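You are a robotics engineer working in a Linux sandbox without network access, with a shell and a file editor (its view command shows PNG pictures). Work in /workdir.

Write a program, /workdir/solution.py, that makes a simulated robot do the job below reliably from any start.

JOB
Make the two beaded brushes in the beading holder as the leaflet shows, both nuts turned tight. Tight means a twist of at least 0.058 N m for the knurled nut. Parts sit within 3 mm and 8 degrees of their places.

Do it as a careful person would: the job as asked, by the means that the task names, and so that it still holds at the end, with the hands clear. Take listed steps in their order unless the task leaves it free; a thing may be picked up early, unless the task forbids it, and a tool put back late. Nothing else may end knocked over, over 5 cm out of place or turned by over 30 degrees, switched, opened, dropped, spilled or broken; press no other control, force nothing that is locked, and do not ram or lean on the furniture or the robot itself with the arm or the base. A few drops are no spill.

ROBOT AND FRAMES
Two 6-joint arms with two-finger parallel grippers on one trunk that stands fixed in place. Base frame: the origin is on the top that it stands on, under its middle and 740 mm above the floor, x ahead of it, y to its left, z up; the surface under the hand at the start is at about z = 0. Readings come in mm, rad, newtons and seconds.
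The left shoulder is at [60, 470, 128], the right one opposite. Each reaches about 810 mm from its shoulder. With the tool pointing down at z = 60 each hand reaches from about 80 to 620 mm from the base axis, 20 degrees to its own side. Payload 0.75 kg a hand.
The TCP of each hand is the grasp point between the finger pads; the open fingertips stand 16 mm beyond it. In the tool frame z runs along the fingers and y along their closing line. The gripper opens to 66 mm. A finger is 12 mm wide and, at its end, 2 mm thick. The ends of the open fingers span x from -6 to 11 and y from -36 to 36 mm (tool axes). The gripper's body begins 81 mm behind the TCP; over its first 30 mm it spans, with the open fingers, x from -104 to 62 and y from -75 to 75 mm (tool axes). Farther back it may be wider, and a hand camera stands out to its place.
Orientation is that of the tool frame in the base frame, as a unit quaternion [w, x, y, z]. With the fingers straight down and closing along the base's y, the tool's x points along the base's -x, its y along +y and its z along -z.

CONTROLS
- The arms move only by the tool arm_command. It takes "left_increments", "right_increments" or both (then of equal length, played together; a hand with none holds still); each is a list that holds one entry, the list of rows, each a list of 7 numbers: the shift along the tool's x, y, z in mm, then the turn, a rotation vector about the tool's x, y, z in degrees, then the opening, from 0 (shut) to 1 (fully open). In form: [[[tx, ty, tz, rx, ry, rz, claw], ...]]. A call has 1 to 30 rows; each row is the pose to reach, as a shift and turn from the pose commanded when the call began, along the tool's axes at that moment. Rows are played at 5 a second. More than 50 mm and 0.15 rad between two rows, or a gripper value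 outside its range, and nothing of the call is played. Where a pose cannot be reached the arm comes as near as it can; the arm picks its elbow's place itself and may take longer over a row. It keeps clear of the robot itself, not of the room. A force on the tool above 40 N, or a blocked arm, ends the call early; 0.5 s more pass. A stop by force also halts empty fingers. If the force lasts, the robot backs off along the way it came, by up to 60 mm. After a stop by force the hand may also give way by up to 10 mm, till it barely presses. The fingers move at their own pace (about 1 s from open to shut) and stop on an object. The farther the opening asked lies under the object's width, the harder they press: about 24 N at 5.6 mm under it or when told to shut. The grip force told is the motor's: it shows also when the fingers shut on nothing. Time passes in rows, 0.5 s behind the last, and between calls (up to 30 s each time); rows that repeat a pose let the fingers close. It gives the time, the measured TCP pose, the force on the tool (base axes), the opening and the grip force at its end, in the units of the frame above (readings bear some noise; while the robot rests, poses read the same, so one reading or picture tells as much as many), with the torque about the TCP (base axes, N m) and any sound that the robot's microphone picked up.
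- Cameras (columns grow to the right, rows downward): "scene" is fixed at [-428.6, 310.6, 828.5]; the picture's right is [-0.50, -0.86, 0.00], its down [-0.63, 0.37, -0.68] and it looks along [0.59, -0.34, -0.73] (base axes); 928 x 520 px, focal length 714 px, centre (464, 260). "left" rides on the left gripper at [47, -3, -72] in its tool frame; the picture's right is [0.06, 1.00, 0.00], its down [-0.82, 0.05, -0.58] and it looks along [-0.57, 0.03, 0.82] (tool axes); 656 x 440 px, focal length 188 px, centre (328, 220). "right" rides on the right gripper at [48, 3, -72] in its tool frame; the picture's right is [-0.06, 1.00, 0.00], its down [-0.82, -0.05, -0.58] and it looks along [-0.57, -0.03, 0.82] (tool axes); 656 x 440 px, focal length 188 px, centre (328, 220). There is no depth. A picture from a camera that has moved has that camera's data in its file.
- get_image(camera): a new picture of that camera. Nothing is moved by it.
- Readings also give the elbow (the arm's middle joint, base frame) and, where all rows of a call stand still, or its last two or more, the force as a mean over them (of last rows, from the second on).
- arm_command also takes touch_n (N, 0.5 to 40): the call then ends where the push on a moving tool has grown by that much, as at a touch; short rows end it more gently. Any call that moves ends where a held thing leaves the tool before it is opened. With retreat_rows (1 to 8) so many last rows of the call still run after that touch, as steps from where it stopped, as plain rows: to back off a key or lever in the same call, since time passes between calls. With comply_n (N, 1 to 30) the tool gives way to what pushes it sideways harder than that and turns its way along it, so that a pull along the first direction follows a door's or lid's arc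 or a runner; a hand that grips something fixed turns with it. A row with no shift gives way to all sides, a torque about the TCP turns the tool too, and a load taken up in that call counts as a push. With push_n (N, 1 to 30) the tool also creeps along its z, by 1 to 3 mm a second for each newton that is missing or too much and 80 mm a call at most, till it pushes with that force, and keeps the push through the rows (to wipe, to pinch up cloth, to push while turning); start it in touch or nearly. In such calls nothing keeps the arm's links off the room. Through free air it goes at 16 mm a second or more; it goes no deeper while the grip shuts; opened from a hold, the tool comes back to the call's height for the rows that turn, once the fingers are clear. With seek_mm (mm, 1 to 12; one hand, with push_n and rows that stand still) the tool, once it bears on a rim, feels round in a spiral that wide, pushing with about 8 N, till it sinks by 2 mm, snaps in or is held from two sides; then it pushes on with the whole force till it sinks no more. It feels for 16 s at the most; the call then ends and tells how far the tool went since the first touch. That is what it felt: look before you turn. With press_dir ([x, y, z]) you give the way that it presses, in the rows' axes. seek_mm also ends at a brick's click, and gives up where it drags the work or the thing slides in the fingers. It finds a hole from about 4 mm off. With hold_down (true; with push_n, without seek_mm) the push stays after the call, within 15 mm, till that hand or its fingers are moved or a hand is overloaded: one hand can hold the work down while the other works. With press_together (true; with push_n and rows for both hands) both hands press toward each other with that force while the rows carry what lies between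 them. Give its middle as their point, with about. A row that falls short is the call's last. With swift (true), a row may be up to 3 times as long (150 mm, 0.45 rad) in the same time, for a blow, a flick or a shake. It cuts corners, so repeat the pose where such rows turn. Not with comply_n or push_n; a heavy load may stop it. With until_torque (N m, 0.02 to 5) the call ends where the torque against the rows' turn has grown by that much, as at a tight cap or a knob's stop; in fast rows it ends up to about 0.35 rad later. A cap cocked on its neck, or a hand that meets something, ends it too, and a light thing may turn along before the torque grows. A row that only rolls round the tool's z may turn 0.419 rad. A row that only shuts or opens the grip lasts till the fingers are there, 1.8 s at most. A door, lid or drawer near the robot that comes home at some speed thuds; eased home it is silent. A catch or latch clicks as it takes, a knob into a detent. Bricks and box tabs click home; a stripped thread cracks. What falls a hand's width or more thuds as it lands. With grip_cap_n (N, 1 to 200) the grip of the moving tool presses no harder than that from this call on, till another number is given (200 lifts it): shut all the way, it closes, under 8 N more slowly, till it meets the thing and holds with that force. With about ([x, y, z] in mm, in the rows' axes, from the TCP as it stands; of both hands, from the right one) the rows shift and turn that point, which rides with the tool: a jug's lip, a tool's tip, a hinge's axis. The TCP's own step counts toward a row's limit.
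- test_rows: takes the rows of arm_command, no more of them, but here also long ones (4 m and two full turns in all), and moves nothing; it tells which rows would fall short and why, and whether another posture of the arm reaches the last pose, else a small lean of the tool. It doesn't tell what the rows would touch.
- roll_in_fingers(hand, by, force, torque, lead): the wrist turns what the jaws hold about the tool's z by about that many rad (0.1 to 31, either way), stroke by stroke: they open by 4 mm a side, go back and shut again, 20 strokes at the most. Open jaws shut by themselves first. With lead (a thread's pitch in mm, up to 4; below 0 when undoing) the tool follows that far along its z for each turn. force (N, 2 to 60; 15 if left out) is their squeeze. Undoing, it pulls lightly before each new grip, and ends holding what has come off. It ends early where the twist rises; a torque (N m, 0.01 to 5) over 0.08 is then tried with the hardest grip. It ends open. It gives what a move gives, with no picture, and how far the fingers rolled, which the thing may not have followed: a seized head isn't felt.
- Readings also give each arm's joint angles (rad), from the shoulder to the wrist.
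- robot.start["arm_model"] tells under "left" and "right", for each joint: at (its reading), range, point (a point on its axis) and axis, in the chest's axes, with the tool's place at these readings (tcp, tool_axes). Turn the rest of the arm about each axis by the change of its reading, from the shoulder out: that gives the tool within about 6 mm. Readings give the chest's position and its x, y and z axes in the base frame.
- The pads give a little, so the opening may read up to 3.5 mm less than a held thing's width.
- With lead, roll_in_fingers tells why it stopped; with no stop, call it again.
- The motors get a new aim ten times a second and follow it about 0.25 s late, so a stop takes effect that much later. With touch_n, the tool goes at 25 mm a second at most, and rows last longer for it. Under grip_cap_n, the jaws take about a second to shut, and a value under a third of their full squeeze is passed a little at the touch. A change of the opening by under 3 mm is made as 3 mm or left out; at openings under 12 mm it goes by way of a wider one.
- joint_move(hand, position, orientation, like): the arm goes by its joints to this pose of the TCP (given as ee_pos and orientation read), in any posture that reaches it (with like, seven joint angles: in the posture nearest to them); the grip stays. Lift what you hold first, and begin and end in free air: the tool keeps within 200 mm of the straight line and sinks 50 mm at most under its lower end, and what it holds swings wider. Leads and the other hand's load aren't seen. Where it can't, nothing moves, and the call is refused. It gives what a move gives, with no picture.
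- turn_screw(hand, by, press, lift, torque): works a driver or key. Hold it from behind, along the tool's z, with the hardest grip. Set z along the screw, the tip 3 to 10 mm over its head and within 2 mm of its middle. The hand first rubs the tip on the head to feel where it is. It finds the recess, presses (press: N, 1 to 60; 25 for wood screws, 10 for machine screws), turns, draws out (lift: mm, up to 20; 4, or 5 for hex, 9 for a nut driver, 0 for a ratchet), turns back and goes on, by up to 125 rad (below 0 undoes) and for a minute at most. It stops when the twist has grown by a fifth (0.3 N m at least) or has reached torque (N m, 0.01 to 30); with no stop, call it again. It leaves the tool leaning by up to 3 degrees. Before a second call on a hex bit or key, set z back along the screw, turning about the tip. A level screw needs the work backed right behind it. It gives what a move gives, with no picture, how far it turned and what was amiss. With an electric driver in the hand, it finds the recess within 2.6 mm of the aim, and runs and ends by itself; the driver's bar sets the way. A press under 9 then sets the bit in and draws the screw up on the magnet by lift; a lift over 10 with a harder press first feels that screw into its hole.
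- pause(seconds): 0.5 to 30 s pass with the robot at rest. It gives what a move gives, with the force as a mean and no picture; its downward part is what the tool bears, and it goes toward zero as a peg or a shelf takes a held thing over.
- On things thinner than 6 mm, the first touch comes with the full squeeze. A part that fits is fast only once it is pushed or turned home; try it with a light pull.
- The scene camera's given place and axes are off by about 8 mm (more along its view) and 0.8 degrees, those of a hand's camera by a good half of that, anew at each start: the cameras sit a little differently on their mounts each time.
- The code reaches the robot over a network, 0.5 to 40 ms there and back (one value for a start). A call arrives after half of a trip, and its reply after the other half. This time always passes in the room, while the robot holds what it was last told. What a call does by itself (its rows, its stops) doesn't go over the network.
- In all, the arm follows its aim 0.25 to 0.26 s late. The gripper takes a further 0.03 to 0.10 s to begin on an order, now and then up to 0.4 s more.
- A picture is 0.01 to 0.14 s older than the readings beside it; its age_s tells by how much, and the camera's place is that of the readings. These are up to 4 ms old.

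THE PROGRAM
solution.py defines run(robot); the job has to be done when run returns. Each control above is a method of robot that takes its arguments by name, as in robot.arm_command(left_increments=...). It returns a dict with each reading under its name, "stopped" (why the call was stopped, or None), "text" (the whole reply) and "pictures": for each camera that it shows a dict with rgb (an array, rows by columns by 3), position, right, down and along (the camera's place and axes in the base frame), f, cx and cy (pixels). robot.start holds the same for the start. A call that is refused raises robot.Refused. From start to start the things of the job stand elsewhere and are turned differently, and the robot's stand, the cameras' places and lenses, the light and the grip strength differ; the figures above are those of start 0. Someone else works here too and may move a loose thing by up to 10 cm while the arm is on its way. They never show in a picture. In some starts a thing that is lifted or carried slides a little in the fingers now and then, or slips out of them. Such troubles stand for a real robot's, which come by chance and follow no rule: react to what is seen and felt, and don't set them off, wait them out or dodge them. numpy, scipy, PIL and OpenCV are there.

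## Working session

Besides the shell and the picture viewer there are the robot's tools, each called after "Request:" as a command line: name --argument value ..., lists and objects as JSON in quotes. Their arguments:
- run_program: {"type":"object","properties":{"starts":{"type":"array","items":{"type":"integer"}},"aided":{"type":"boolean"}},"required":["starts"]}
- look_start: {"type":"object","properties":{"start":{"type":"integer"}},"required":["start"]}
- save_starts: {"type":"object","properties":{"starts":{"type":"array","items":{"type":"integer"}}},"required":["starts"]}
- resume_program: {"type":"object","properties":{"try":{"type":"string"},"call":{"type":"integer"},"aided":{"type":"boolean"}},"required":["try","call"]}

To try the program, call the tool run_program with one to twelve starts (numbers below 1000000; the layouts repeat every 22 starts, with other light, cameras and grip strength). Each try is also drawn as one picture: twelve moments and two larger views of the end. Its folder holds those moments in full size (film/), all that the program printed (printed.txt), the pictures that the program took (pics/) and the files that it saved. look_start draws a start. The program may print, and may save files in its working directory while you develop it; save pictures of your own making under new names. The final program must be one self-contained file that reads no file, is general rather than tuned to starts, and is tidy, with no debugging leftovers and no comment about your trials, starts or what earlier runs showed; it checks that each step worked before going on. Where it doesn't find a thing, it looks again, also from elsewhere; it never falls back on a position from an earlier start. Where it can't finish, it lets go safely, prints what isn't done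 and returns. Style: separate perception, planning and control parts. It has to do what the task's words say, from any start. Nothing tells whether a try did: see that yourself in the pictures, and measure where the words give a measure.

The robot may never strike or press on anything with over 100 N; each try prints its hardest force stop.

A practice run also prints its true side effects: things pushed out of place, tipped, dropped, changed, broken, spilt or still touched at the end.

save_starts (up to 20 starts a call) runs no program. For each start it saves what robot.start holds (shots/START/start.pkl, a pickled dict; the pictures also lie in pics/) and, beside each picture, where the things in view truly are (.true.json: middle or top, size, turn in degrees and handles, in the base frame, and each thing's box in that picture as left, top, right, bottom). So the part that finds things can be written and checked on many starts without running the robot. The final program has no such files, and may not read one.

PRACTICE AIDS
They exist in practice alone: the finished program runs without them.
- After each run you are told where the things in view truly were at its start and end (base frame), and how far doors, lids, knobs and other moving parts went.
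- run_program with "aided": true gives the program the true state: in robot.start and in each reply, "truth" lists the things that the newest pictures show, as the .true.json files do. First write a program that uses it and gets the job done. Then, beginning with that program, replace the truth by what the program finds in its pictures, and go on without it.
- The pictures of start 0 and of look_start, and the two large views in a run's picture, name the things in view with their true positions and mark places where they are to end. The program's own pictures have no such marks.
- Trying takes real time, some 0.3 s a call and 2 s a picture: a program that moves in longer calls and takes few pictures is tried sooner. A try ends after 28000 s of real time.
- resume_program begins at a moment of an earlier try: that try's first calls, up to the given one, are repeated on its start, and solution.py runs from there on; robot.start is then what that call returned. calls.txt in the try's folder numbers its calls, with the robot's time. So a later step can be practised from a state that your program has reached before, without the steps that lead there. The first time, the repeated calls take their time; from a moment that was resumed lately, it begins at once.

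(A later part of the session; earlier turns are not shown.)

```bash
cd /workdir && cat src/50_control.py src/60_bench.py src/62_finder.py
```

```text
# ======================================================================================================
# CONTROL
# ======================================================================================================

class Interrupted(Trouble):
    """A move has ended before its goal."""


class Stopped(Interrupted):
    """A move has met something."""


def reading_pose(reading, hand):
    pose = shift(*reading[f"{hand}_ee_pos"])
    pose[:3, :3] = Rotation.from_quat(np.roll(reading[f"{hand}_orientation"], -1)).as_matrix()
    return pose


def timed(chain, postures, speed):
    """Rows along a dense path, at a share of the top speed, with a soft start and a soft end."""
    steps = gap(*(chain.tool(part) for part in (postures[:-1], postures[1:])))
    progress = np.r_[0, np.cumsum(np.maximum(length(steps[:, :3]) / 40, length(steps[:, 3:]) / 0.12) / speed + 1e-9)]
    count = int(np.ceil(progress[-1] + min(1.6, progress[-1])))
    pace = np.minimum(1, 0.35 * np.minimum(np.arange(count), np.arange(count)[::-1]) + 0.3)
    while progress[-1] > pace.sum():
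        pace = np.insert(pace, len(pace) // 2, pace.max())
    marks = np.cumsum(pace) / pace.sum() * progress[-1]
    return np.stack([np.interp(marks, progress, column) for column in postures.T], axis=-1)


class Arm:
    """Moves one arm by its true joint angles. Each joint rests short of its aim, by its sag and by its
    friction against the way it last went; the aim leads by that much, and what is left is learnt."""
    SAG = np.array([0.0, 3.6e-3, 3.0e-3, 0.0, 0.0, 0.0])
    FRICTION = np.array([3.5e-3, 10e-3, 9e-3, 6e-3, 6e-3, 6e-3])
    LOADED_FRICTION = np.array([0.0, 1.3e-3, 1.0e-3, 0.0, 0.0, 0.0])
    STILL = 0.9e-3
    FRICTION_FORCE = 9.0

    def __init__(self, robot, name):
        self.robot, self.name = robot, name
        start = robot.start
        self.nominal = Chain(start["arm_model"][name], start["chest position"][Z])
        given_seat = inverse(reading_pose(start, name)) @ picture_pose(start["pictures"][name])
        self.calibration = Calibration(self.nominal, given_seat)
        self.chain = self.calibration.chain
        self.is_dazzled, self.table_colour = is_dazzled(start["pictures"][name]), None
        self.learnt = np.zeros((3, 6))
        self.way = np.zeros(6, int)
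        self.take_reading(start)
        self.opening, self.load = self.width, NO_LOAD
        self.aim, self.aim_is_known = self.read, False

    def take_reading(self, reply):
        """The joint angles are refined by the TCP's place, which is told more finely."""
        self.reply = {key: value for key, value in reply.items() if key != "pictures"}
        joints = np.array(reply[f"{self.name}_joint angles"])[JOINTS]
        position, jacobian = slopes(lambda q: place(self.nominal.tool(q)), joints)
        self.read = joints + np.linalg.pinv(jacobian) @ (reply[f"{self.name}_ee_pos"] - position)
        self.width = reply[f"{self.name}_grip_width"]

    @property
    def joints(self):
        return self.read + self.calibration.error(self.read)

    @property
    def tool(self):
        return self.chain.tool(self.joints)

    def call(self, control, **arguments):
        try:
            reply = getattr(self.robot, control)(**arguments)
        except self.robot.Refused as refusal:
            raise Interrupted(f"{control} was refused") from refusal
        self.take_reading(reply)
        return reply

    def look(self):
        picture = self.robot.get_image(camera=self.name)["pictures"][self.name]
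        view = View.of(picture, self.calibration.camera(self.read), self.is_dazzled, self.table_colour)
        self.table_colour = view.table
        return view

    def lead(self, joints, way):
        weight = self.chain.weight(joints)
        friction = self.FRICTION + self.LOADED_FRICTION * np.abs(weight)
        return -self.SAG * weight + way * friction + self.learnt[way, np.arange(6)]

    def lose_aim(self):
        self.aim, self.aim_is_known = self.read, False
        self.way = np.zeros(6, int)

    def restore_aim(self):
        """In free air: commands a pose outright, so that increments count from a known one again."""
        if not self.aim_is_known:
            aim = self.read + self.lead(self.read, self.way)
            pose = self.nominal.tool(aim)
            with suppress(Interrupted):
                self.call("joint_move", hand=self.name, position=place(pose).tolist(),
                          orientation=np.roll(Rotation.from_matrix(pose[:3, :3]).as_quat(), 1).tolist(),
                          like=np.insert(aim, 2, 0.0).tolist())
                self.aim, self.aim_is_known = aim, True

    def increments(self, aims, base):
        steps = gap(self.chain.tool(base), self.chain.tool(aims))
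        for before, step in zip(steps, steps[1:]):
            other_way = step[3:] - 2 * np.pi * unit(step[3:])
            step[3:] = min((step[3:], other_way), key=lambda spin: length(spin - before[3:]))
        claw = np.full(len(steps), np.clip(self.opening / FULL_OPENING, 0, 1))
        return {f"{self.name}_increments": [np.c_[steps[:, :3], steps[:, 3:] / DEG, claw].tolist()]}

    def send(self, aims, **options):
        """Plays rows of aims, each call of them within half a turn of its start."""
        aims = self.within_row_limits(aims)
        for part in np.array_split(aims, (len(aims) - 1) // 24 + 1):
            self.play(part, **options)

    def play(self, aims, **options):
        reply = self.call("arm_command", **self.increments(aims, self.aim), **options)
        self.aim = aims[-1]
        if reply["stopped"] or "out of reach" in reply["text"]:
            self.lose_aim()
            raise Stopped(reply["stopped"]) if reply["stopped"] else Interrupted("out of reach")

    def within_row_limits(self, aims):
        rows = [self.aim]
        for aim in aims:
            step = gap(*self.chain.tool(np.array([rows[-1], aim])))
            count = int(max(length(step[:3]) / 47, length(step[3:]) / 0.14)) + 1
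            rows.extend(np.linspace(rows[-1], aim, count + 1)[1:])
        return np.array(rows[1:])

    def ways(self, rows):
        """For each row of joint angles, the way that each joint has last gone since now."""
        ways, anchor, way = [], self.read.copy(), np.zeros(6, int)
        for row in rows:
            moves = np.abs(row - anchor) > self.STILL
            way = np.where(moves, np.sign(row - anchor), way).astype(int)
            anchor = np.where(moves, row, anchor)
            ways.append(way)
        return np.array(ways)

    def follow(self, postures, learn=True, **options):
        """Plays one row for each posture. Leave learn off where the tool may touch something."""
        wanted = self.calibration.as_read(postures)
        ways = self.ways(wanted)
        self.send(wanted + self.lead(wanted, ways), **options)
        self.way = ways[-1]
        if learn and self.aim_is_known and not self.bears:
            left = np.clip(wanted[-1] - self.read, -0.012, 0.012) * np.abs(self.way)
            self.learnt[self.way, np.arange(6)] += left * (0.8 if len(postures) < 3 else 0.3)
            self.learnt[0] = self.learnt[1:].mean(axis=0)

    def travel(self, path, speed=1.0):
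        self.restore_aim()
        legs = [timed(self.chain, between(a, b, 4.0), speed) for a, b in zip(path, path[1:])]
        self.follow(np.vstack(legs))

    def glide(self, goal, speed=0.4, learn=True, **options):
        """Takes the tool straight to a pose."""
        postures = straight(self.chain, self.tool, goal)
        if np.isnan(postures).any() or np.abs(np.diff(postures, axis=0)).max() > 0.5:
            raise Interrupted("out of reach")
        self.follow(timed(self.chain, postures, speed), learn, **options)

    def miss(self, goal):
        """How far the fingertips are from where a pose puts them, in base axes."""
        return (carry(goal, [FINGERTIP]) - carry(self.tool, [FINGERTIP]))[0]

    @property
    def bears(self):
        """Whether something under the tool pushes harder than the joints' friction could feign."""
        return self.reply[f"{self.name}_wrist_force"][Z] > self.FRICTION_FORCE

    def ease_off(self):
        """Takes the push off a tool that bears on something."""
        self.follow(self.chain.solve(shift(z=0.8) @ self.tool)[None], learn=False)

    def settle(self, goal, across=0.6, upright=1.5, tries=5):
        """Corrects the tool until it is at a pose or bears on something; tells whether it got there."""
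        for attempt in range(tries + 1):
            miss = self.miss(goal)
            if self.bears and miss[Z] < -0.3:
                self.ease_off()
                return False
            if max(length(miss[:2]) / across, abs(miss[Z]) / upright) <= 1 + 0.2 * max(attempt - 1, 0):
                return True
            if attempt < tries:
                self.follow(self.chain.solve(goal)[None])
        return False

    def grip(self, opening, **options):
        """Sets the opening and waits for the fingers; gives the width that they come to."""
        self.opening = opening
        self.send(self.aim[None], **options)
        return self.width

    @property
    def wrist(self):
        """The last joint's angle, counted clockwise as seen along the fingers."""
        return self.chain.mirror * self.read[5]

    def roll(self, angle, per_row=0.4, **options):
        """Turns the last joint alone, clockwise as seen along the fingers."""
        spin = np.zeros(6)
        spin[5] = self.chain.mirror * angle
        aims = np.linspace(self.aim, self.aim + spin, int(abs(angle) / per_row) + 2)[1:]
        self.way = np.where(spin == 0, self.way, np.sign(spin)).astype(int)
        self.play(aims, **options)

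    def twist(self):
        """The torque that the tool meets against a clockwise turn, with the wrist's friction in it."""
        return -np.dot(self.reply[f"{self.name}_moment"], axis_of(self.tool, Z))

    def refuses(self, postures):
        """Whether the robot itself would fall short on a way through these postures."""
        wanted = self.calibration.as_read(postures)
        aims = wanted + self.lead(wanted, self.ways(wanted))
        return "fall short" in str(self.robot.test_rows(**self.increments(aims, self.aim)))
# ======================================================================================================
# JOB: getting about and getting to know the table
# ======================================================================================================

# Along the station toward the arm, the TCP's height, the yaw from the arm's own heading, and the tilt.
CALIBRATION_VIEWS = [(along, height, yaw * DEG, tilt * DEG) for along, height, yaw, tilt in (
    (230, 210, 0, -10), (230, 150, 70, -15), (150, 160, 140, -10), (60, 170, 70, 5), (30, 180, 0, -5),
    (170, 130, 0, 25), (130, 150, -70, 10), (120, 170, -130, -10), (150, 150, 0, -30), (260, 80, 0, 0))]
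VIEW_SHIFTS = np.array(sorted(grid((0, -30, 30, -60, 60), (0, -40, 40), (0, 30, 60, 100)), key=length))


class Bench:
    """The two arms and the layout. One arm moves at a time, while the other is parked."""

    def __init__(self, robot):
        self.robot = robot
        self.arms = {name: Arm(robot, name) for name in ("left", "right")}
        self.blocked = {name: [] for name in self.arms}
        self.layout = self.planner = None

    def other(self, arm):
        return next(each for each in self.arms.values() if each is not arm)

    def space(self, arm):
        other = self.other(arm)
        solids = self.layout.solids() + arm_solids(other.chain, other.joints)
        return Space(arm.chain, solids, max(arm.opening, arm.width), arm.load)

    def drive(self, arm, posture):
        """Takes an arm to a posture. One that meets something on its way goes back and avoids that place."""
        for margin, speed in ((22.0, 1.0), (13.0, 0.6), (6.0, 0.3)) if np.isfinite(posture).all() else ():
            path = plan_path(self.space(arm), arm.joints, posture, margin, self.blocked[arm.name])
            if path is None:
                continue
            try:
                arm.travel(path, speed * (0.8 if len(arm.load) else 1.0))
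            except Stopped:
                self.blocked[arm.name].append(arm.joints)
                arm.travel(way_back(path, arm.joints), 0.5)
                raise
            return
        raise Interrupted(f"the {arm.name} arm finds no way")

    def is_parked(self, arm):
        return length((arm.joints - parking(arm.chain)) * JOINT_LEVERS) < 60

    def park(self, arm):
        if not self.is_parked(arm):
            self.drive(arm, parking(arm.chain))

    def go(self, arm, posture):
        self.park(self.other(arm))
        self.drive(arm, posture)

    def rise(self, arm):
        """Draws the hand straight up until it has room, or as far as that helps."""
        lifts = shift(z=np.arange(0, 101, 10.0)) @ arm.tool
        room = self.space(arm).clearance(arm.chain.solve(lifts))
        arm.glide(lifts[np.argmax(np.minimum(room, 35))], 0.3, learn=False)

    def find_furniture(self):
        """Sets up the layout from the scene camera; gives its support for the station and the leaflet."""
        picture = self.robot.get_image(camera="scene")["pictures"]["scene"]
        scene = View.of(picture, picture_pose(picture), is_dazzled(picture))
        station, station_support = find_station(scene)
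        leaflet, leaflet_support = find_leaflet(scene, station)
        self.layout = Layout(station, leaflet, [arm.chain.shoulder for arm in self.arms.values()])
        self.planner = Planner(self.layout, {name: arm.chain for name, arm in self.arms.items()},
                               {name for name, arm in self.arms.items() if arm.is_dazzled})
        return station_support, leaflet_support

    def survey(self):
        """Finds the station and calibrates the arms on it; gives the pictures taken meanwhile."""
        if min(self.find_furniture()) < 0.6:
            for arm in self.arms.values():
                self.park(arm)
            if self.find_furniture()[0] < 0.5:
                raise Trouble("the holder can't be found")
        surveyor = Surveyor(self.layout.station, {name: arm.calibration for name, arm in self.arms.items()})
        shots = [(arm, *shot) for arm in self.arms.values() for shot in self.calibrate(arm, surveyor)]
        for arm, joints_read, view in shots:
            view.pose = arm.calibration.camera(joints_read)
        return [view for _, _, view in shots]

    def calibrate(self, arm, surveyor):
        """Looks at the station from several postures and yields the joints' readings with the pictures."""
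        side = np.sign(carry(inverse(self.layout.station), [arm.chain.shoulder])[0, Y])
        self.park(self.other(arm))
        for extra_height in (0, 40):
            for along, height, yaw, tilt in CALIBRATION_VIEWS:
                middle = carry(self.layout.station, [(0, side * along, height + extra_height)])[0]
                yaw = heading(middle - arm.chain.shoulder) + np.sign(arm.chain.shoulder[Y]) * yaw
                postures = arm.chain.solve(tool_down(middle + VIEW_SHIFTS, yaw, tilt))
                roomy = self.space(arm).clearance(postures) > 40
                if not roomy.any():
                    continue
                try:
                    self.drive(arm, postures[np.argmax(roomy)])
                except Interrupted:
                    continue
                view = arm.look()
                surveyor.add(arm.name, arm.read, view)
                self.layout.station = surveyor.station()
                yield arm.read, view
            if surveyor.agreeing(arm.name) >= 7:
                return
        raise Trouble(f"the {arm.name} camera can't make out the holder")
# ======================================================================================================
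# JOB: looking for things
# ======================================================================================================

class Finder:
    """Keeps the stock up to date with the hands' cameras."""
    CLOSE, WIDE = 140.0, 200.0

    def __init__(self, bench, views):
        self.bench, self.layout, self.stock = bench, bench.layout, bench.layout.stock
        self.coverage = Coverage(self.layout)
        self.focus = place(self.layout.station)
        self.take_in(views)

    def take_in(self, views):
        screens = self.layout.screens()
        self.stock.update(views, self.layout.station, screens)
        for view in views:
            self.coverage.add(view, screens)

    def look_at(self, spot, distance, wanted_slant, earlier=()):
        """A picture of a spot from another side than the earlier views; None if no arm can take one."""
        options = []
        for name, arm in self.bench.arms.items():
            postures, costs = self.bench.planner.viewpoints(
                name, arm.opening, spot, distance, wanted_slant, [view.eye for view in earlier])
            costs = costs + length((postures - arm.joints) * JOINT_LEVERS) / 60 + length(spot - arm.chain.shoulder) / 12
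            options += [(cost, arm, posture) for cost, posture in zip(costs, postures)]
        for _, arm, posture in sorted(options, key=lambda option: option[0])[:12:4]:
            try:
                self.bench.go(arm, posture)
            except Interrupted:
                continue
            return arm.look()
        return None

    def inspect(self, thing):
        """Looks closely at what lies where a thing was seen, and enters that in its place."""
        tint, spot, views, showing, match = thing.kind.tint, thing.mark, [], [], None
        for wanted_slant in np.array((20, 35, 35)) * DEG:
            view = self.look_at(spot, self.CLOSE * (1.25 if thing.kind.shape is BRUSH else 1), wanted_slant, views)
            if view is None:
                break
            views.append(view)
            spot, is_shown = spot_of(view, tint, spot, self.layout.station, self.layout.screens())
            if is_shown:
                showing.append(view)
                match = identify(showing, tint, spot, self.layout.station)
            if is_certain(match, len(showing)) or (not showing and len(views) == 2):
                break
        self.stock.forget(thing)
        if match:
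            self.stock.enter(Thing(match.kind, match.pose, match.score, self.CLOSE, inspected=True))
        else:
            self.stock.refuted.append((tint, spot))
        self.take_in(views)
        return self.stock.at(match.pose) if match else None

    def search(self, radius=np.inf):
        """Takes one look at the unseen part of the table round the focus; tells whether any was left."""
        spot = self.coverage.next_spot(self.focus, radius)
        if spot is not None:
            view = self.look_at(spot, self.WIDE, 15 * DEG)
            self.take_in([view] if view else [])
            self.coverage.mark(spot, 25 if view else 60, True)
        return spot is not None

    def miss(self, spot):
        """Takes note that a thing has gone from a place, so that the search begins anew there."""
        self.focus = spot
        self.coverage.mark(spot, np.inf, False)
        self.stock.refuted.clear()

    def locate(self, kind):
        """A thing of this kind, just inspected."""
        for _ in range(2):
            for _ in range(70):
                candidates = self.stock.of_kind(kind) or self.stock.mistakable_for(kind)
                if candidates:
                    thing = self.inspect(candidates[0])
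                    if thing and thing.kind is kind:
                        return thing
                    if thing is None and candidates[0].inspected:
                        self.miss(candidates[0].middle)
                elif not self.search():
                    break
            self.miss(self.focus)
            for thing in self.stock.things:
                thing.inspected = False
        raise Trouble(f"no {kind.name} can be found")

    def is_mounted(self, side, level, view=None):
        """Whether the part that belongs at this seat is there; a picture at hand is tried first."""
        stack, views = self.layout.stack(side), []
        spot = place(self.layout.seat(side, 0)) + (stack_height(side, level + 1) + 6) * UP
        for _ in range(3):
            view = view or self.look_at(spot, 150, 25 * DEG, views)
            if view is None:
                break
            if stack.has(view, level):
                return True
            views, view = views + [view], None
        return False

    def lifts_stack(self, arm, side, certainty=0.5):
        """Raises a hand a little, and tells whether the brush under it has come along."""
        before = arm.look()
        arm.glide(shift(z=13) @ arm.tool, 0.2, learn=False)
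        return self.layout.stack(side).comes_along(before, arm.look()) > certainty

    def cube_skew(self, side):
        """How far a mounted cube is turned from square with the holder."""
        stack, views = self.layout.stack(side), []
        for _ in range(5):
            view = self.look_at(place(stack.seat(CUBE_LEVELS[side])), 105, 50 * DEG, views)
            views += [view] if view else []
            skew = stack.cube_skew(views) if len(views) > 1 else None
            if skew is not None:
                return skew
        raise Trouble(f"the cube on the {side} brush can't be made out")
```

```bash
cd /workdir && cat src/64_handling.py src/66_nut.py; cat build.py ed.py
```

```text
# ======================================================================================================
# JOB: handling one thing
# ======================================================================================================

class Lost(Trouble):
    """A thing isn't where it was, or has left the fingers."""


PROBE_OFFSETS = [(0, 0)] * 2 + [(radius * np.cos(angle), radius * np.sin(angle)) for radius, angles in (
    (2.2, (0, 180, 90, 270)), (4.4, (0, 180, 45, 225, 135, 315))) for angle in np.array(angles) * DEG]
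STROKE = 5.5


class Handling:
    """Takes a thing with one arm and brings it to a target."""

    def __init__(self, bench, finder, thing, transfer):
        self.bench, self.finder, self.layout = bench, finder, bench.layout
        self.thing, self.kind, self.shape = thing, thing.kind, thing.kind.shape
        self.arm, self.held, self.target = bench.arms[transfer.hand], transfer.held, transfer.target
        self.width = self.view = self.shown = None

    # ---- taking

    def take(self):
        arm, opening = self.arm, self.shape.width + FINGER_ROOM
        arm.opening = opening + 8
        self.bench.go(arm, arm.chain.solve(shift(z=HOVER) @ self.thing.pose @ inverse(self.held)))
        pose = self.confirm()
        take, floor = pose @ inverse(self.held), self.layout.floor(place(pose))
        space = self.bench.planner.space(arm.name, opening, self.thing)
        down_and_up = arm.chain.solve(shift(z=np.array([12, 0, 5, HOVER])) @ take)
        if np.isinf(take_costs(space, take[None], floor))[0] or arm.refuses(down_and_up):
            raise Interrupted("the way down isn't free")
        arm.opening = opening
        arm.glide(shift(z=12) @ take)
        arm.settle(shift(z=12) @ take, 1.2, 3.0, tries=2)
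        arm.glide(take, 0.2)
        if not arm.settle(take, 1.6, 1.3, tries=3) and length(arm.miss(take)) > 4:
            raise Interrupted("the fingers don't get down beside it")
        self.grip(pose, floor)
        arm.glide(shift(z=HOVER) @ take)
        self.check()

    def confirm(self):
        """The thing's pose as the last look before the grasp shows it. Where a dazzled camera shows
        nothing, the inspection just before stands, and the fingers will tell."""
        view, thing = self.arm.look(), self.thing
        match = find_again(view, thing.kind, thing.pose, self.layout.floor(thing.middle))
        if match is None and self.arm.is_dazzled:
            return thing.pose
        if match is None:
            self.layout.stock.forget(thing)
        self.finder.take_in([view])
        if match is None:
            raise Lost(f"the {thing.kind.name} isn't where it was")
        thing.pose = match.pose
        return match.pose

    def grip(self, pose, floor):
        """Shuts the fingers on the thing, and looks where it has rolled to between them."""
        arm = self.arm
        self.held = as_gripped(self.held, inverse(arm.tool) @ pose)
        self.layout.stock.forget(self.thing)
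        width, usual = arm.grip(0.0), self.shape.width
        planned = usual if self.shape is BRUSH else np.ptp(carry(self.held, self.shape.corners)[:, Y])
        if not max(min(usual, planned) - 5, 1) < width < max(usual, planned) + 2:
            raise Lost(f"the fingers have missed the {self.kind.name}")
        self.width = width
        self.check()
        match = refit([self.view], self.kind, arm.tool @ self.held, floor)
        if match.outline > 0.45 and self.shape is not BRUSH:
            self.held = as_gripped(self.held, inverse(arm.tool) @ match.pose)

    @property
    def was_taken(self):
        return self.width is not None

    @property
    def is_holding(self):
        return self.was_taken and self.arm.opening == 0 and self.arm.width > 0.45 * self.width

    def feel(self):
        if not self.is_holding:
            raise Lost(f"the {self.kind.name} has slipped out of the fingers")

    def check(self):
        """Makes sure that the thing is still held, and follows it where it has slid."""
        self.feel()
        self.view = self.arm.look()
        view = self.view.seen_from(self.arm.tool)
        shown = find_held(view, self.kind, self.held)
        if self.shown is None:
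            self.shown = shown
        elif shown is not None:
            slide = slide_between(view, self.shape, self.shown, shown)
            if slide is not None:
                print(f"The {self.kind.name} seems to have slid in the fingers.")
                self.held, self.shown = as_gripped(self.held, slide @ self.held), shown
        self.arm.load = load_balls(self.shape, self.held)

    # ---- bringing

    def best_put(self, wrist=None):
        """The tool's pose at the target for the thing as it is held, with the wrist near an angle."""
        arm = self.arm
        space = self.bench.planner.space(arm.name, self.shape.width + RELEASE_ROOM, self.target.side)
        puts, costs = self.target.puts(space, self.held)
        turns = np.abs(np.nan_to_num(arm.chain.mirror * arm.chain.solve(puts)[:, 5]) - (arm.wrist if wrist is None else wrist))
        if np.isinf(costs.min()):
            raise Trouble(f"the {self.kind.name} lies badly in the fingers")
        return puts[np.argmin(costs + turns * (1.5 if wrist is None else 40))]

    def bring(self, wrist=None):
        """Carries the thing to the top of the straight way down and gives its own pose at that way's end."""
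        for _ in range(4):
            put, held = self.best_put(wrist), self.held
            self.bench.go(self.arm, self.arm.chain.solve(shift(z=self.target.descent) @ put))
            self.check()
            if length(gap(held, self.held)[3:]) < 5 * DEG:
                return put @ held
        raise Trouble(f"the {self.kind.name} keeps sliding in the fingers")

    def tool_for(self, pose, height=0.0):
        """The tool's pose that has the thing at a height over a pose."""
        return shift(z=height) @ pose @ inverse(self.held)

    def let_go(self, put):
        """Opens the fingers, wide where there is room so that nothing clings to them, and draws them up."""
        self.arm.grip(self.width + RELEASE_ROOM + (18 if self.target.side else 8 if self.shape is BRUSH else 1))
        self.arm.load = NO_LOAD
        self.arm.glide(shift(z=self.target.descent + 5) @ put, 0.5)

    def set_down(self):
        goal = self.bring()
        self.arm.glide(self.tool_for(goal, 8))
        self.arm.glide(self.tool_for(goal, 0.3), 0.15, learn=False)
        self.feel()
        self.let_go(self.tool_for(goal))
        self.layout.stock.enter(Thing(self.kind, goal, 1.0, Finder.CLOSE, inspected=True))

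    # ---- mounting

    def mount(self, side, level):
        """Puts a brush into its socket, slides a bead down its rod, or starts a nut on it."""
        if self.shape is BRUSH:
            self.slide_home(shift(z=-0.5) @ self.feel_in(self.bring(), HEAD_LENGTH, 22, 15))
        elif self.shape is NUT:
            self.start_nut(side, ROD_TIP - stack_height(side, level))
        else:
            goal = self.in_line(self.bring(), level)
            self.slide_home(shift(z=0.5) @ self.feel_in(goal, ROD_TIP - stack_height(side, level), 9, 5))

    def in_line(self, goal, level):
        """A goal on a rod, corrected across the view by where the last picture shows the part beneath."""
        cover = carry(self.arm.tool @ self.held, 1.15 * self.shape.corners)
        offset, across = self.layout.stack(self.target.side).offset(self.view, level - 1, cover), axis_of(self.arm.tool, Y)
        return shift(*0.8 * (offset @ across) * across) @ goal

    def feel_in(self, goal, mouth, depth, least):
        """Lowers the thing by a depth past the height at which it meets the socket or the rod, at one
        place after another, till it sinks in by the least depth. Gives the goal that is in line."""
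        arm, forward = self.arm, turn(Z, heading(np.cross(axis_of(self.arm.tool, Y), UP)))
        for offset in PROBE_OFFSETS:
            if self.shape is NUT and (slant(-axis_of(self.held, Z)) > 4 * DEG or length(place(self.held)[:2]) > 3):
                break
            aim = shift(*place(forward @ shift(*offset))) @ goal
            arm.glide(self.tool_for(aim, mouth + 6), 0.2)
            arm.settle(self.tool_for(aim, mouth + 6))
            top = self.tool_for(aim, mouth)
            if self.sinks(top, depth, least) or (self.shape is NUT and self.has_caught(shift(z=-depth) @ top)):
                return aim
            arm.glide(self.tool_for(aim, mouth + 8), 0.2, learn=False)
            self.check()
        arm.glide(self.tool_for(goal, self.target.descent), 0.3, learn=False)
        raise Trouble(f"the {self.kind.name} doesn't go in as it is held")

    def sinks(self, top, depth, least):
        """Whether the tool gets straight down from a pose by the least depth. One that lags but meets no
        force is sent farther."""
        for reach in (depth, depth + 4):
            self.arm.glide(shift(z=-reach) @ top, 0.1, learn=False)
            self.feel()
            miss = self.arm.miss(top)
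            if miss[Z] > least:
                return length(miss[:2]) < 1.5 * miss[Z]
            if self.arm.bears:
                break
        return False

    def has_caught(self, pressed):
        """Whether a nut that has hardly sunk holds on to the rod all the same; if so it is pressed on again."""
        if not self.finder.lifts_stack(self.arm, self.target.side):
            return False
        self.arm.glide(pressed, 0.1, learn=False)
        return True

    def slide_home(self, goal):
        put = self.tool_for(goal)
        self.arm.glide(put, 0.25, learn=False)
        if self.arm.miss(put)[Z] < -8:
            self.arm.glide(shift(z=self.target.descent) @ put, 0.3, learn=False)
            raise Trouble(f"the {self.kind.name} sticks on its way down")
        self.let_go(put)

    def start_nut(self, side, tip):
        """Turns the nut onto the thread, and lets go of it only when it holds under a light pull. Where that
        is in doubt, a second pull decides."""
        arm = self.arm
        self.feel_in(self.in_line(self.bring(wrist=-STROKE / 2), NUT_LEVEL), tip, 7, 2.7)
        arm.roll(STROKE / 2 - arm.wrist, 0.25)
        turned = arm.tool
        if not any(self.finder.lifts_stack(arm, side, certainty) for certainty in (0.75, 0.5)):
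            self.check()
            raise Trouble("the nut doesn't catch the thread")
        arm.glide(turned, 0.15, learn=False)
        self.let_go(turned)

    # ---- after a trouble

    def back_off(self):
        """Raises the hand, and puts the thing down in a free place if it is still held."""
        arm = self.arm
        for _ in range(3):
            with suppress(Trouble):
                if not self.is_holding:
                    arm.load = NO_LOAD
                    arm.grip(max(arm.opening, self.shape.width + RELEASE_ROOM))
                self.bench.rise(arm)
                if self.is_holding:
                    self.target = self.bench.planner.refuge(arm.name, self.kind, self.held, arm.tool, self.finder.coverage.shown)
                    self.set_down()
                return
        if self.is_holding:
            self.lower_and_open()

    def lower_and_open(self):
        """Leaves the thing on whatever is right under it."""
        arm, pose = self.arm, self.arm.tool @ self.held
        with suppress(Interrupted):
            arm.glide(shift(z=self.shape.reach_down(pose) - pose[Z, 3]) @ arm.tool, 0.12, learn=False, touch_n=12)
        self.finder.miss(place(pose))
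        self.let_go(arm.tool)
# ======================================================================================================
# JOB: turning what is on a rod
# ======================================================================================================

class Screwing:
    """Turns the nut on one brush. The brush turns along with it, as far as its socket lets it."""
    AIMED_TWIST = 1.8 * TIGHT_TWIST
    FINE_STEP = 0.08
    OPENING = NUT.width + 19

    def __init__(self, bench, finder, side):
        self.bench, self.finder, self.side = bench, finder, side
        hand, self.centre = bench.planner.screwing_arm(side)
        self.arm, self.friction = bench.arms[hand], None

    def tool_at(self, wrist):
        """The upright tool round the nut, with the wrist at an angle."""
        posture = self.arm.chain.solve(self.centre)
        posture[5] = self.arm.chain.mirror * wrist
        return self.arm.chain.tool(posture)

    @contextmanager
    def at_nut(self):
        """Has the hand round the nut for a while."""
        arm = self.arm
        arm.opening = self.OPENING
        self.bench.go(arm, arm.chain.solve(shift(z=HOVER) @ self.tool_at(0.0)))
        if self.friction is None:
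            self.friction = np.mean([self.step() for _ in range(8)][1:])
        try:
            arm.glide(self.tool_at(arm.wrist), 0.3)
            yield
        finally:
            self.let_go()

    def let_go(self):
        """Opens the fingers wide and draws them up, once it is sure that the nut doesn't cling to one."""
        arm, down = self.arm, self.arm.tool
        for opening in (50.0, FULL_OPENING):
            arm.grip(opening)
            if not self.finder.lifts_stack(arm, self.side):
                break
            arm.glide(down, 0.15, learn=False)
        arm.glide(shift(z=HOVER) @ down)

    def step(self):
        """Turns on a little and gives the twist then, with the wrist's friction in it."""
        self.arm.roll(self.FINE_STEP)
        return self.arm.twist()

    def regrip(self, wrist):
        arm = self.arm
        arm.grip(self.OPENING)
        arm.restore_aim()
        arm.roll(wrist - arm.wrist)
        arm.settle(self.tool_at(wrist), 0.7, 1.2)
        if not NUT.width - 4 < arm.grip(0.0) < NUT.width + 2:
            raise Trouble("the fingers don't find the nut")

    def stroke(self):
        """One long stroke; tells whether it met resistance."""
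        self.regrip(-STROKE / 2)
        try:
            self.arm.roll(STROKE, 0.25, until_torque=0.04)
        except Interrupted:
            return True
        return False

    def fine_stroke(self):
        """Turns on in small steps; tells whether the twist has got to its aim."""
        self.regrip(-1.5)
        twists = []
        for _ in range(32):
            twists.append(self.step() - self.friction)
            if len(twists) > 2 and np.mean(twists[-3:]) > self.AIMED_TWIST:
                return True
        return False

    def tighten(self, is_down=False, yaw=None):
        """Runs the nut down and tightens it. That leaves the brush at its clockwise stop, unless a yaw is
        given to turn it back to."""
        with self.at_nut():
            for number in range(12):
                if ((is_down and number == 0) or self.stroke()) and self.fine_stroke():
                    if yaw is not None:
                        self.arm.roll(-SOCKET_PLAY - self.AIMED_TWIST / WRIST_STIFFNESS - yaw, 0.1)
                    return
            raise Trouble("the nut doesn't get tight")

    def loosen(self, stop):
        """Frees the beads, and leaves the brush at the stop that has this yaw."""
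        with self.at_nut():
            self.regrip(1.0)
            self.arm.roll(-2.0, 0.15)
            if stop < 0:
                self.arm.roll(2 * SOCKET_PLAY + 0.15, 0.1)


class Squaring:
    """Sets a finished brush and its cube square with the holder. The brush's head is hidden, so its yaw
    is told by how far the cube has turned since the brush stood at its stop. A small skew between the two
    is shared. For a larger one the cube is turned on the rod under a loosened nut, with the brush at the
    stop toward which the cube drags it."""
    GOOD, SHARED = 5 * DEG, 7 * DEG

    def __init__(self, screwing):
        self.screwing, self.bench, self.finder, self.side = screwing, screwing.bench, screwing.finder, screwing.side

    def run(self):
        """Begins with the brush at its clockwise stop; tells whether both have ended square."""
        for attempt in range(4):
            if attempt:
                self.screwing.tighten(is_down=True)
            on_rod = self.square_on_rod()
            self.screwing.tighten(is_down=True, yaw=np.clip(-on_rod / 2, -self.GOOD, self.GOOD))
            skew = self.finder.cube_skew(self.side)
            if max(abs(skew), abs(skew - on_rod)) < self.GOOD + attempt * 0.5 * DEG:
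                return True
        return False

    def square_on_rod(self):
        """Gives the skew that is left between the cube and the brush."""
        for attempt in range(3):
            on_rod = wrap(self.finder.cube_skew(self.side) + SOCKET_PLAY, 90 * DEG)
            if abs(on_rod) < self.SHARED or attempt == 2 or not self.turn_back(on_rod):
                return on_rod
            self.screwing.tighten(is_down=True)

    def turn_back(self, on_rod):
        """Turns the cube back by its skew against the brush, in stages where one arm can't do it all.
        Tells whether it was turned."""
        stop, is_loose, is_turned = -np.sign(on_rod) * SOCKET_PLAY, False, False
        for _ in range(3):
            transfer = self.bench.planner.cube_turning(self.side, stop + on_rod, stop)
            if transfer is None:
                break
            if not is_loose:
                self.screwing.loosen(stop)
                is_loose = True
            if not self.turn_cube(transfer):
                break
            on_rod, is_turned = gap(self.bench.layout.station, transfer.target.poses[0])[3 + Z] - stop, True
            if abs(on_rod) < 4 * DEG:
                break
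        return is_turned

    def turn_cube(self, transfer):
        """Tells whether the arm could get to the cube."""
        arm, take = self.bench.arms[transfer.hand], transfer.take
        arm.opening = SIDE_OPENING
        try:
            self.bench.go(arm, arm.chain.solve(shift(z=SIDE_HOVER) @ take))
        except Interrupted:
            return False
        try:
            arm.glide(shift(z=10) @ take)
            arm.glide(take, 0.2)
            arm.settle(take, 0.8, 1.2)
            arm.grip(CUBE.width - 4)
            arm.glide(transfer.put, 0.15, learn=False)
        finally:
            arm.grip(SIDE_OPENING)
            arm.glide(shift(z=SIDE_HOVER) @ arm.tool)
        return True
"""python build.py [dev experiment file]"""
import glob, sys
text='\n\n'.join(open(f).read() for f in sorted(glob.glob('/workdir/src/*.py')))
if len(sys.argv)>1: text+=open('/workdir/devhook.py').read()+'\n'+''.join(open(f).read() for f in sys.argv[1:])
compile(text,'solution.py','exec'); open('/workdir/solution.py','w').write(text); print(len(text.split('\n')),'lines')
def sub(f,a,b):
    f='/workdir/src/'+f if '/' not in f and f[0].isdigit() else f
    s=open(f).read(); assert s.count(a)==1,(f,a,s.count(a)); open(f,'w').write(s.replace(a,b))
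def cut(f,a,b,new):
    f='/workdir/src/'+f if '/' not in f and f[0].isdigit() else f
    s=open(f).read(); i=s.index(a); j=s.index(b,i) if b else len(s); open(f,'w').write(s[:i]+new+s[j:])
```

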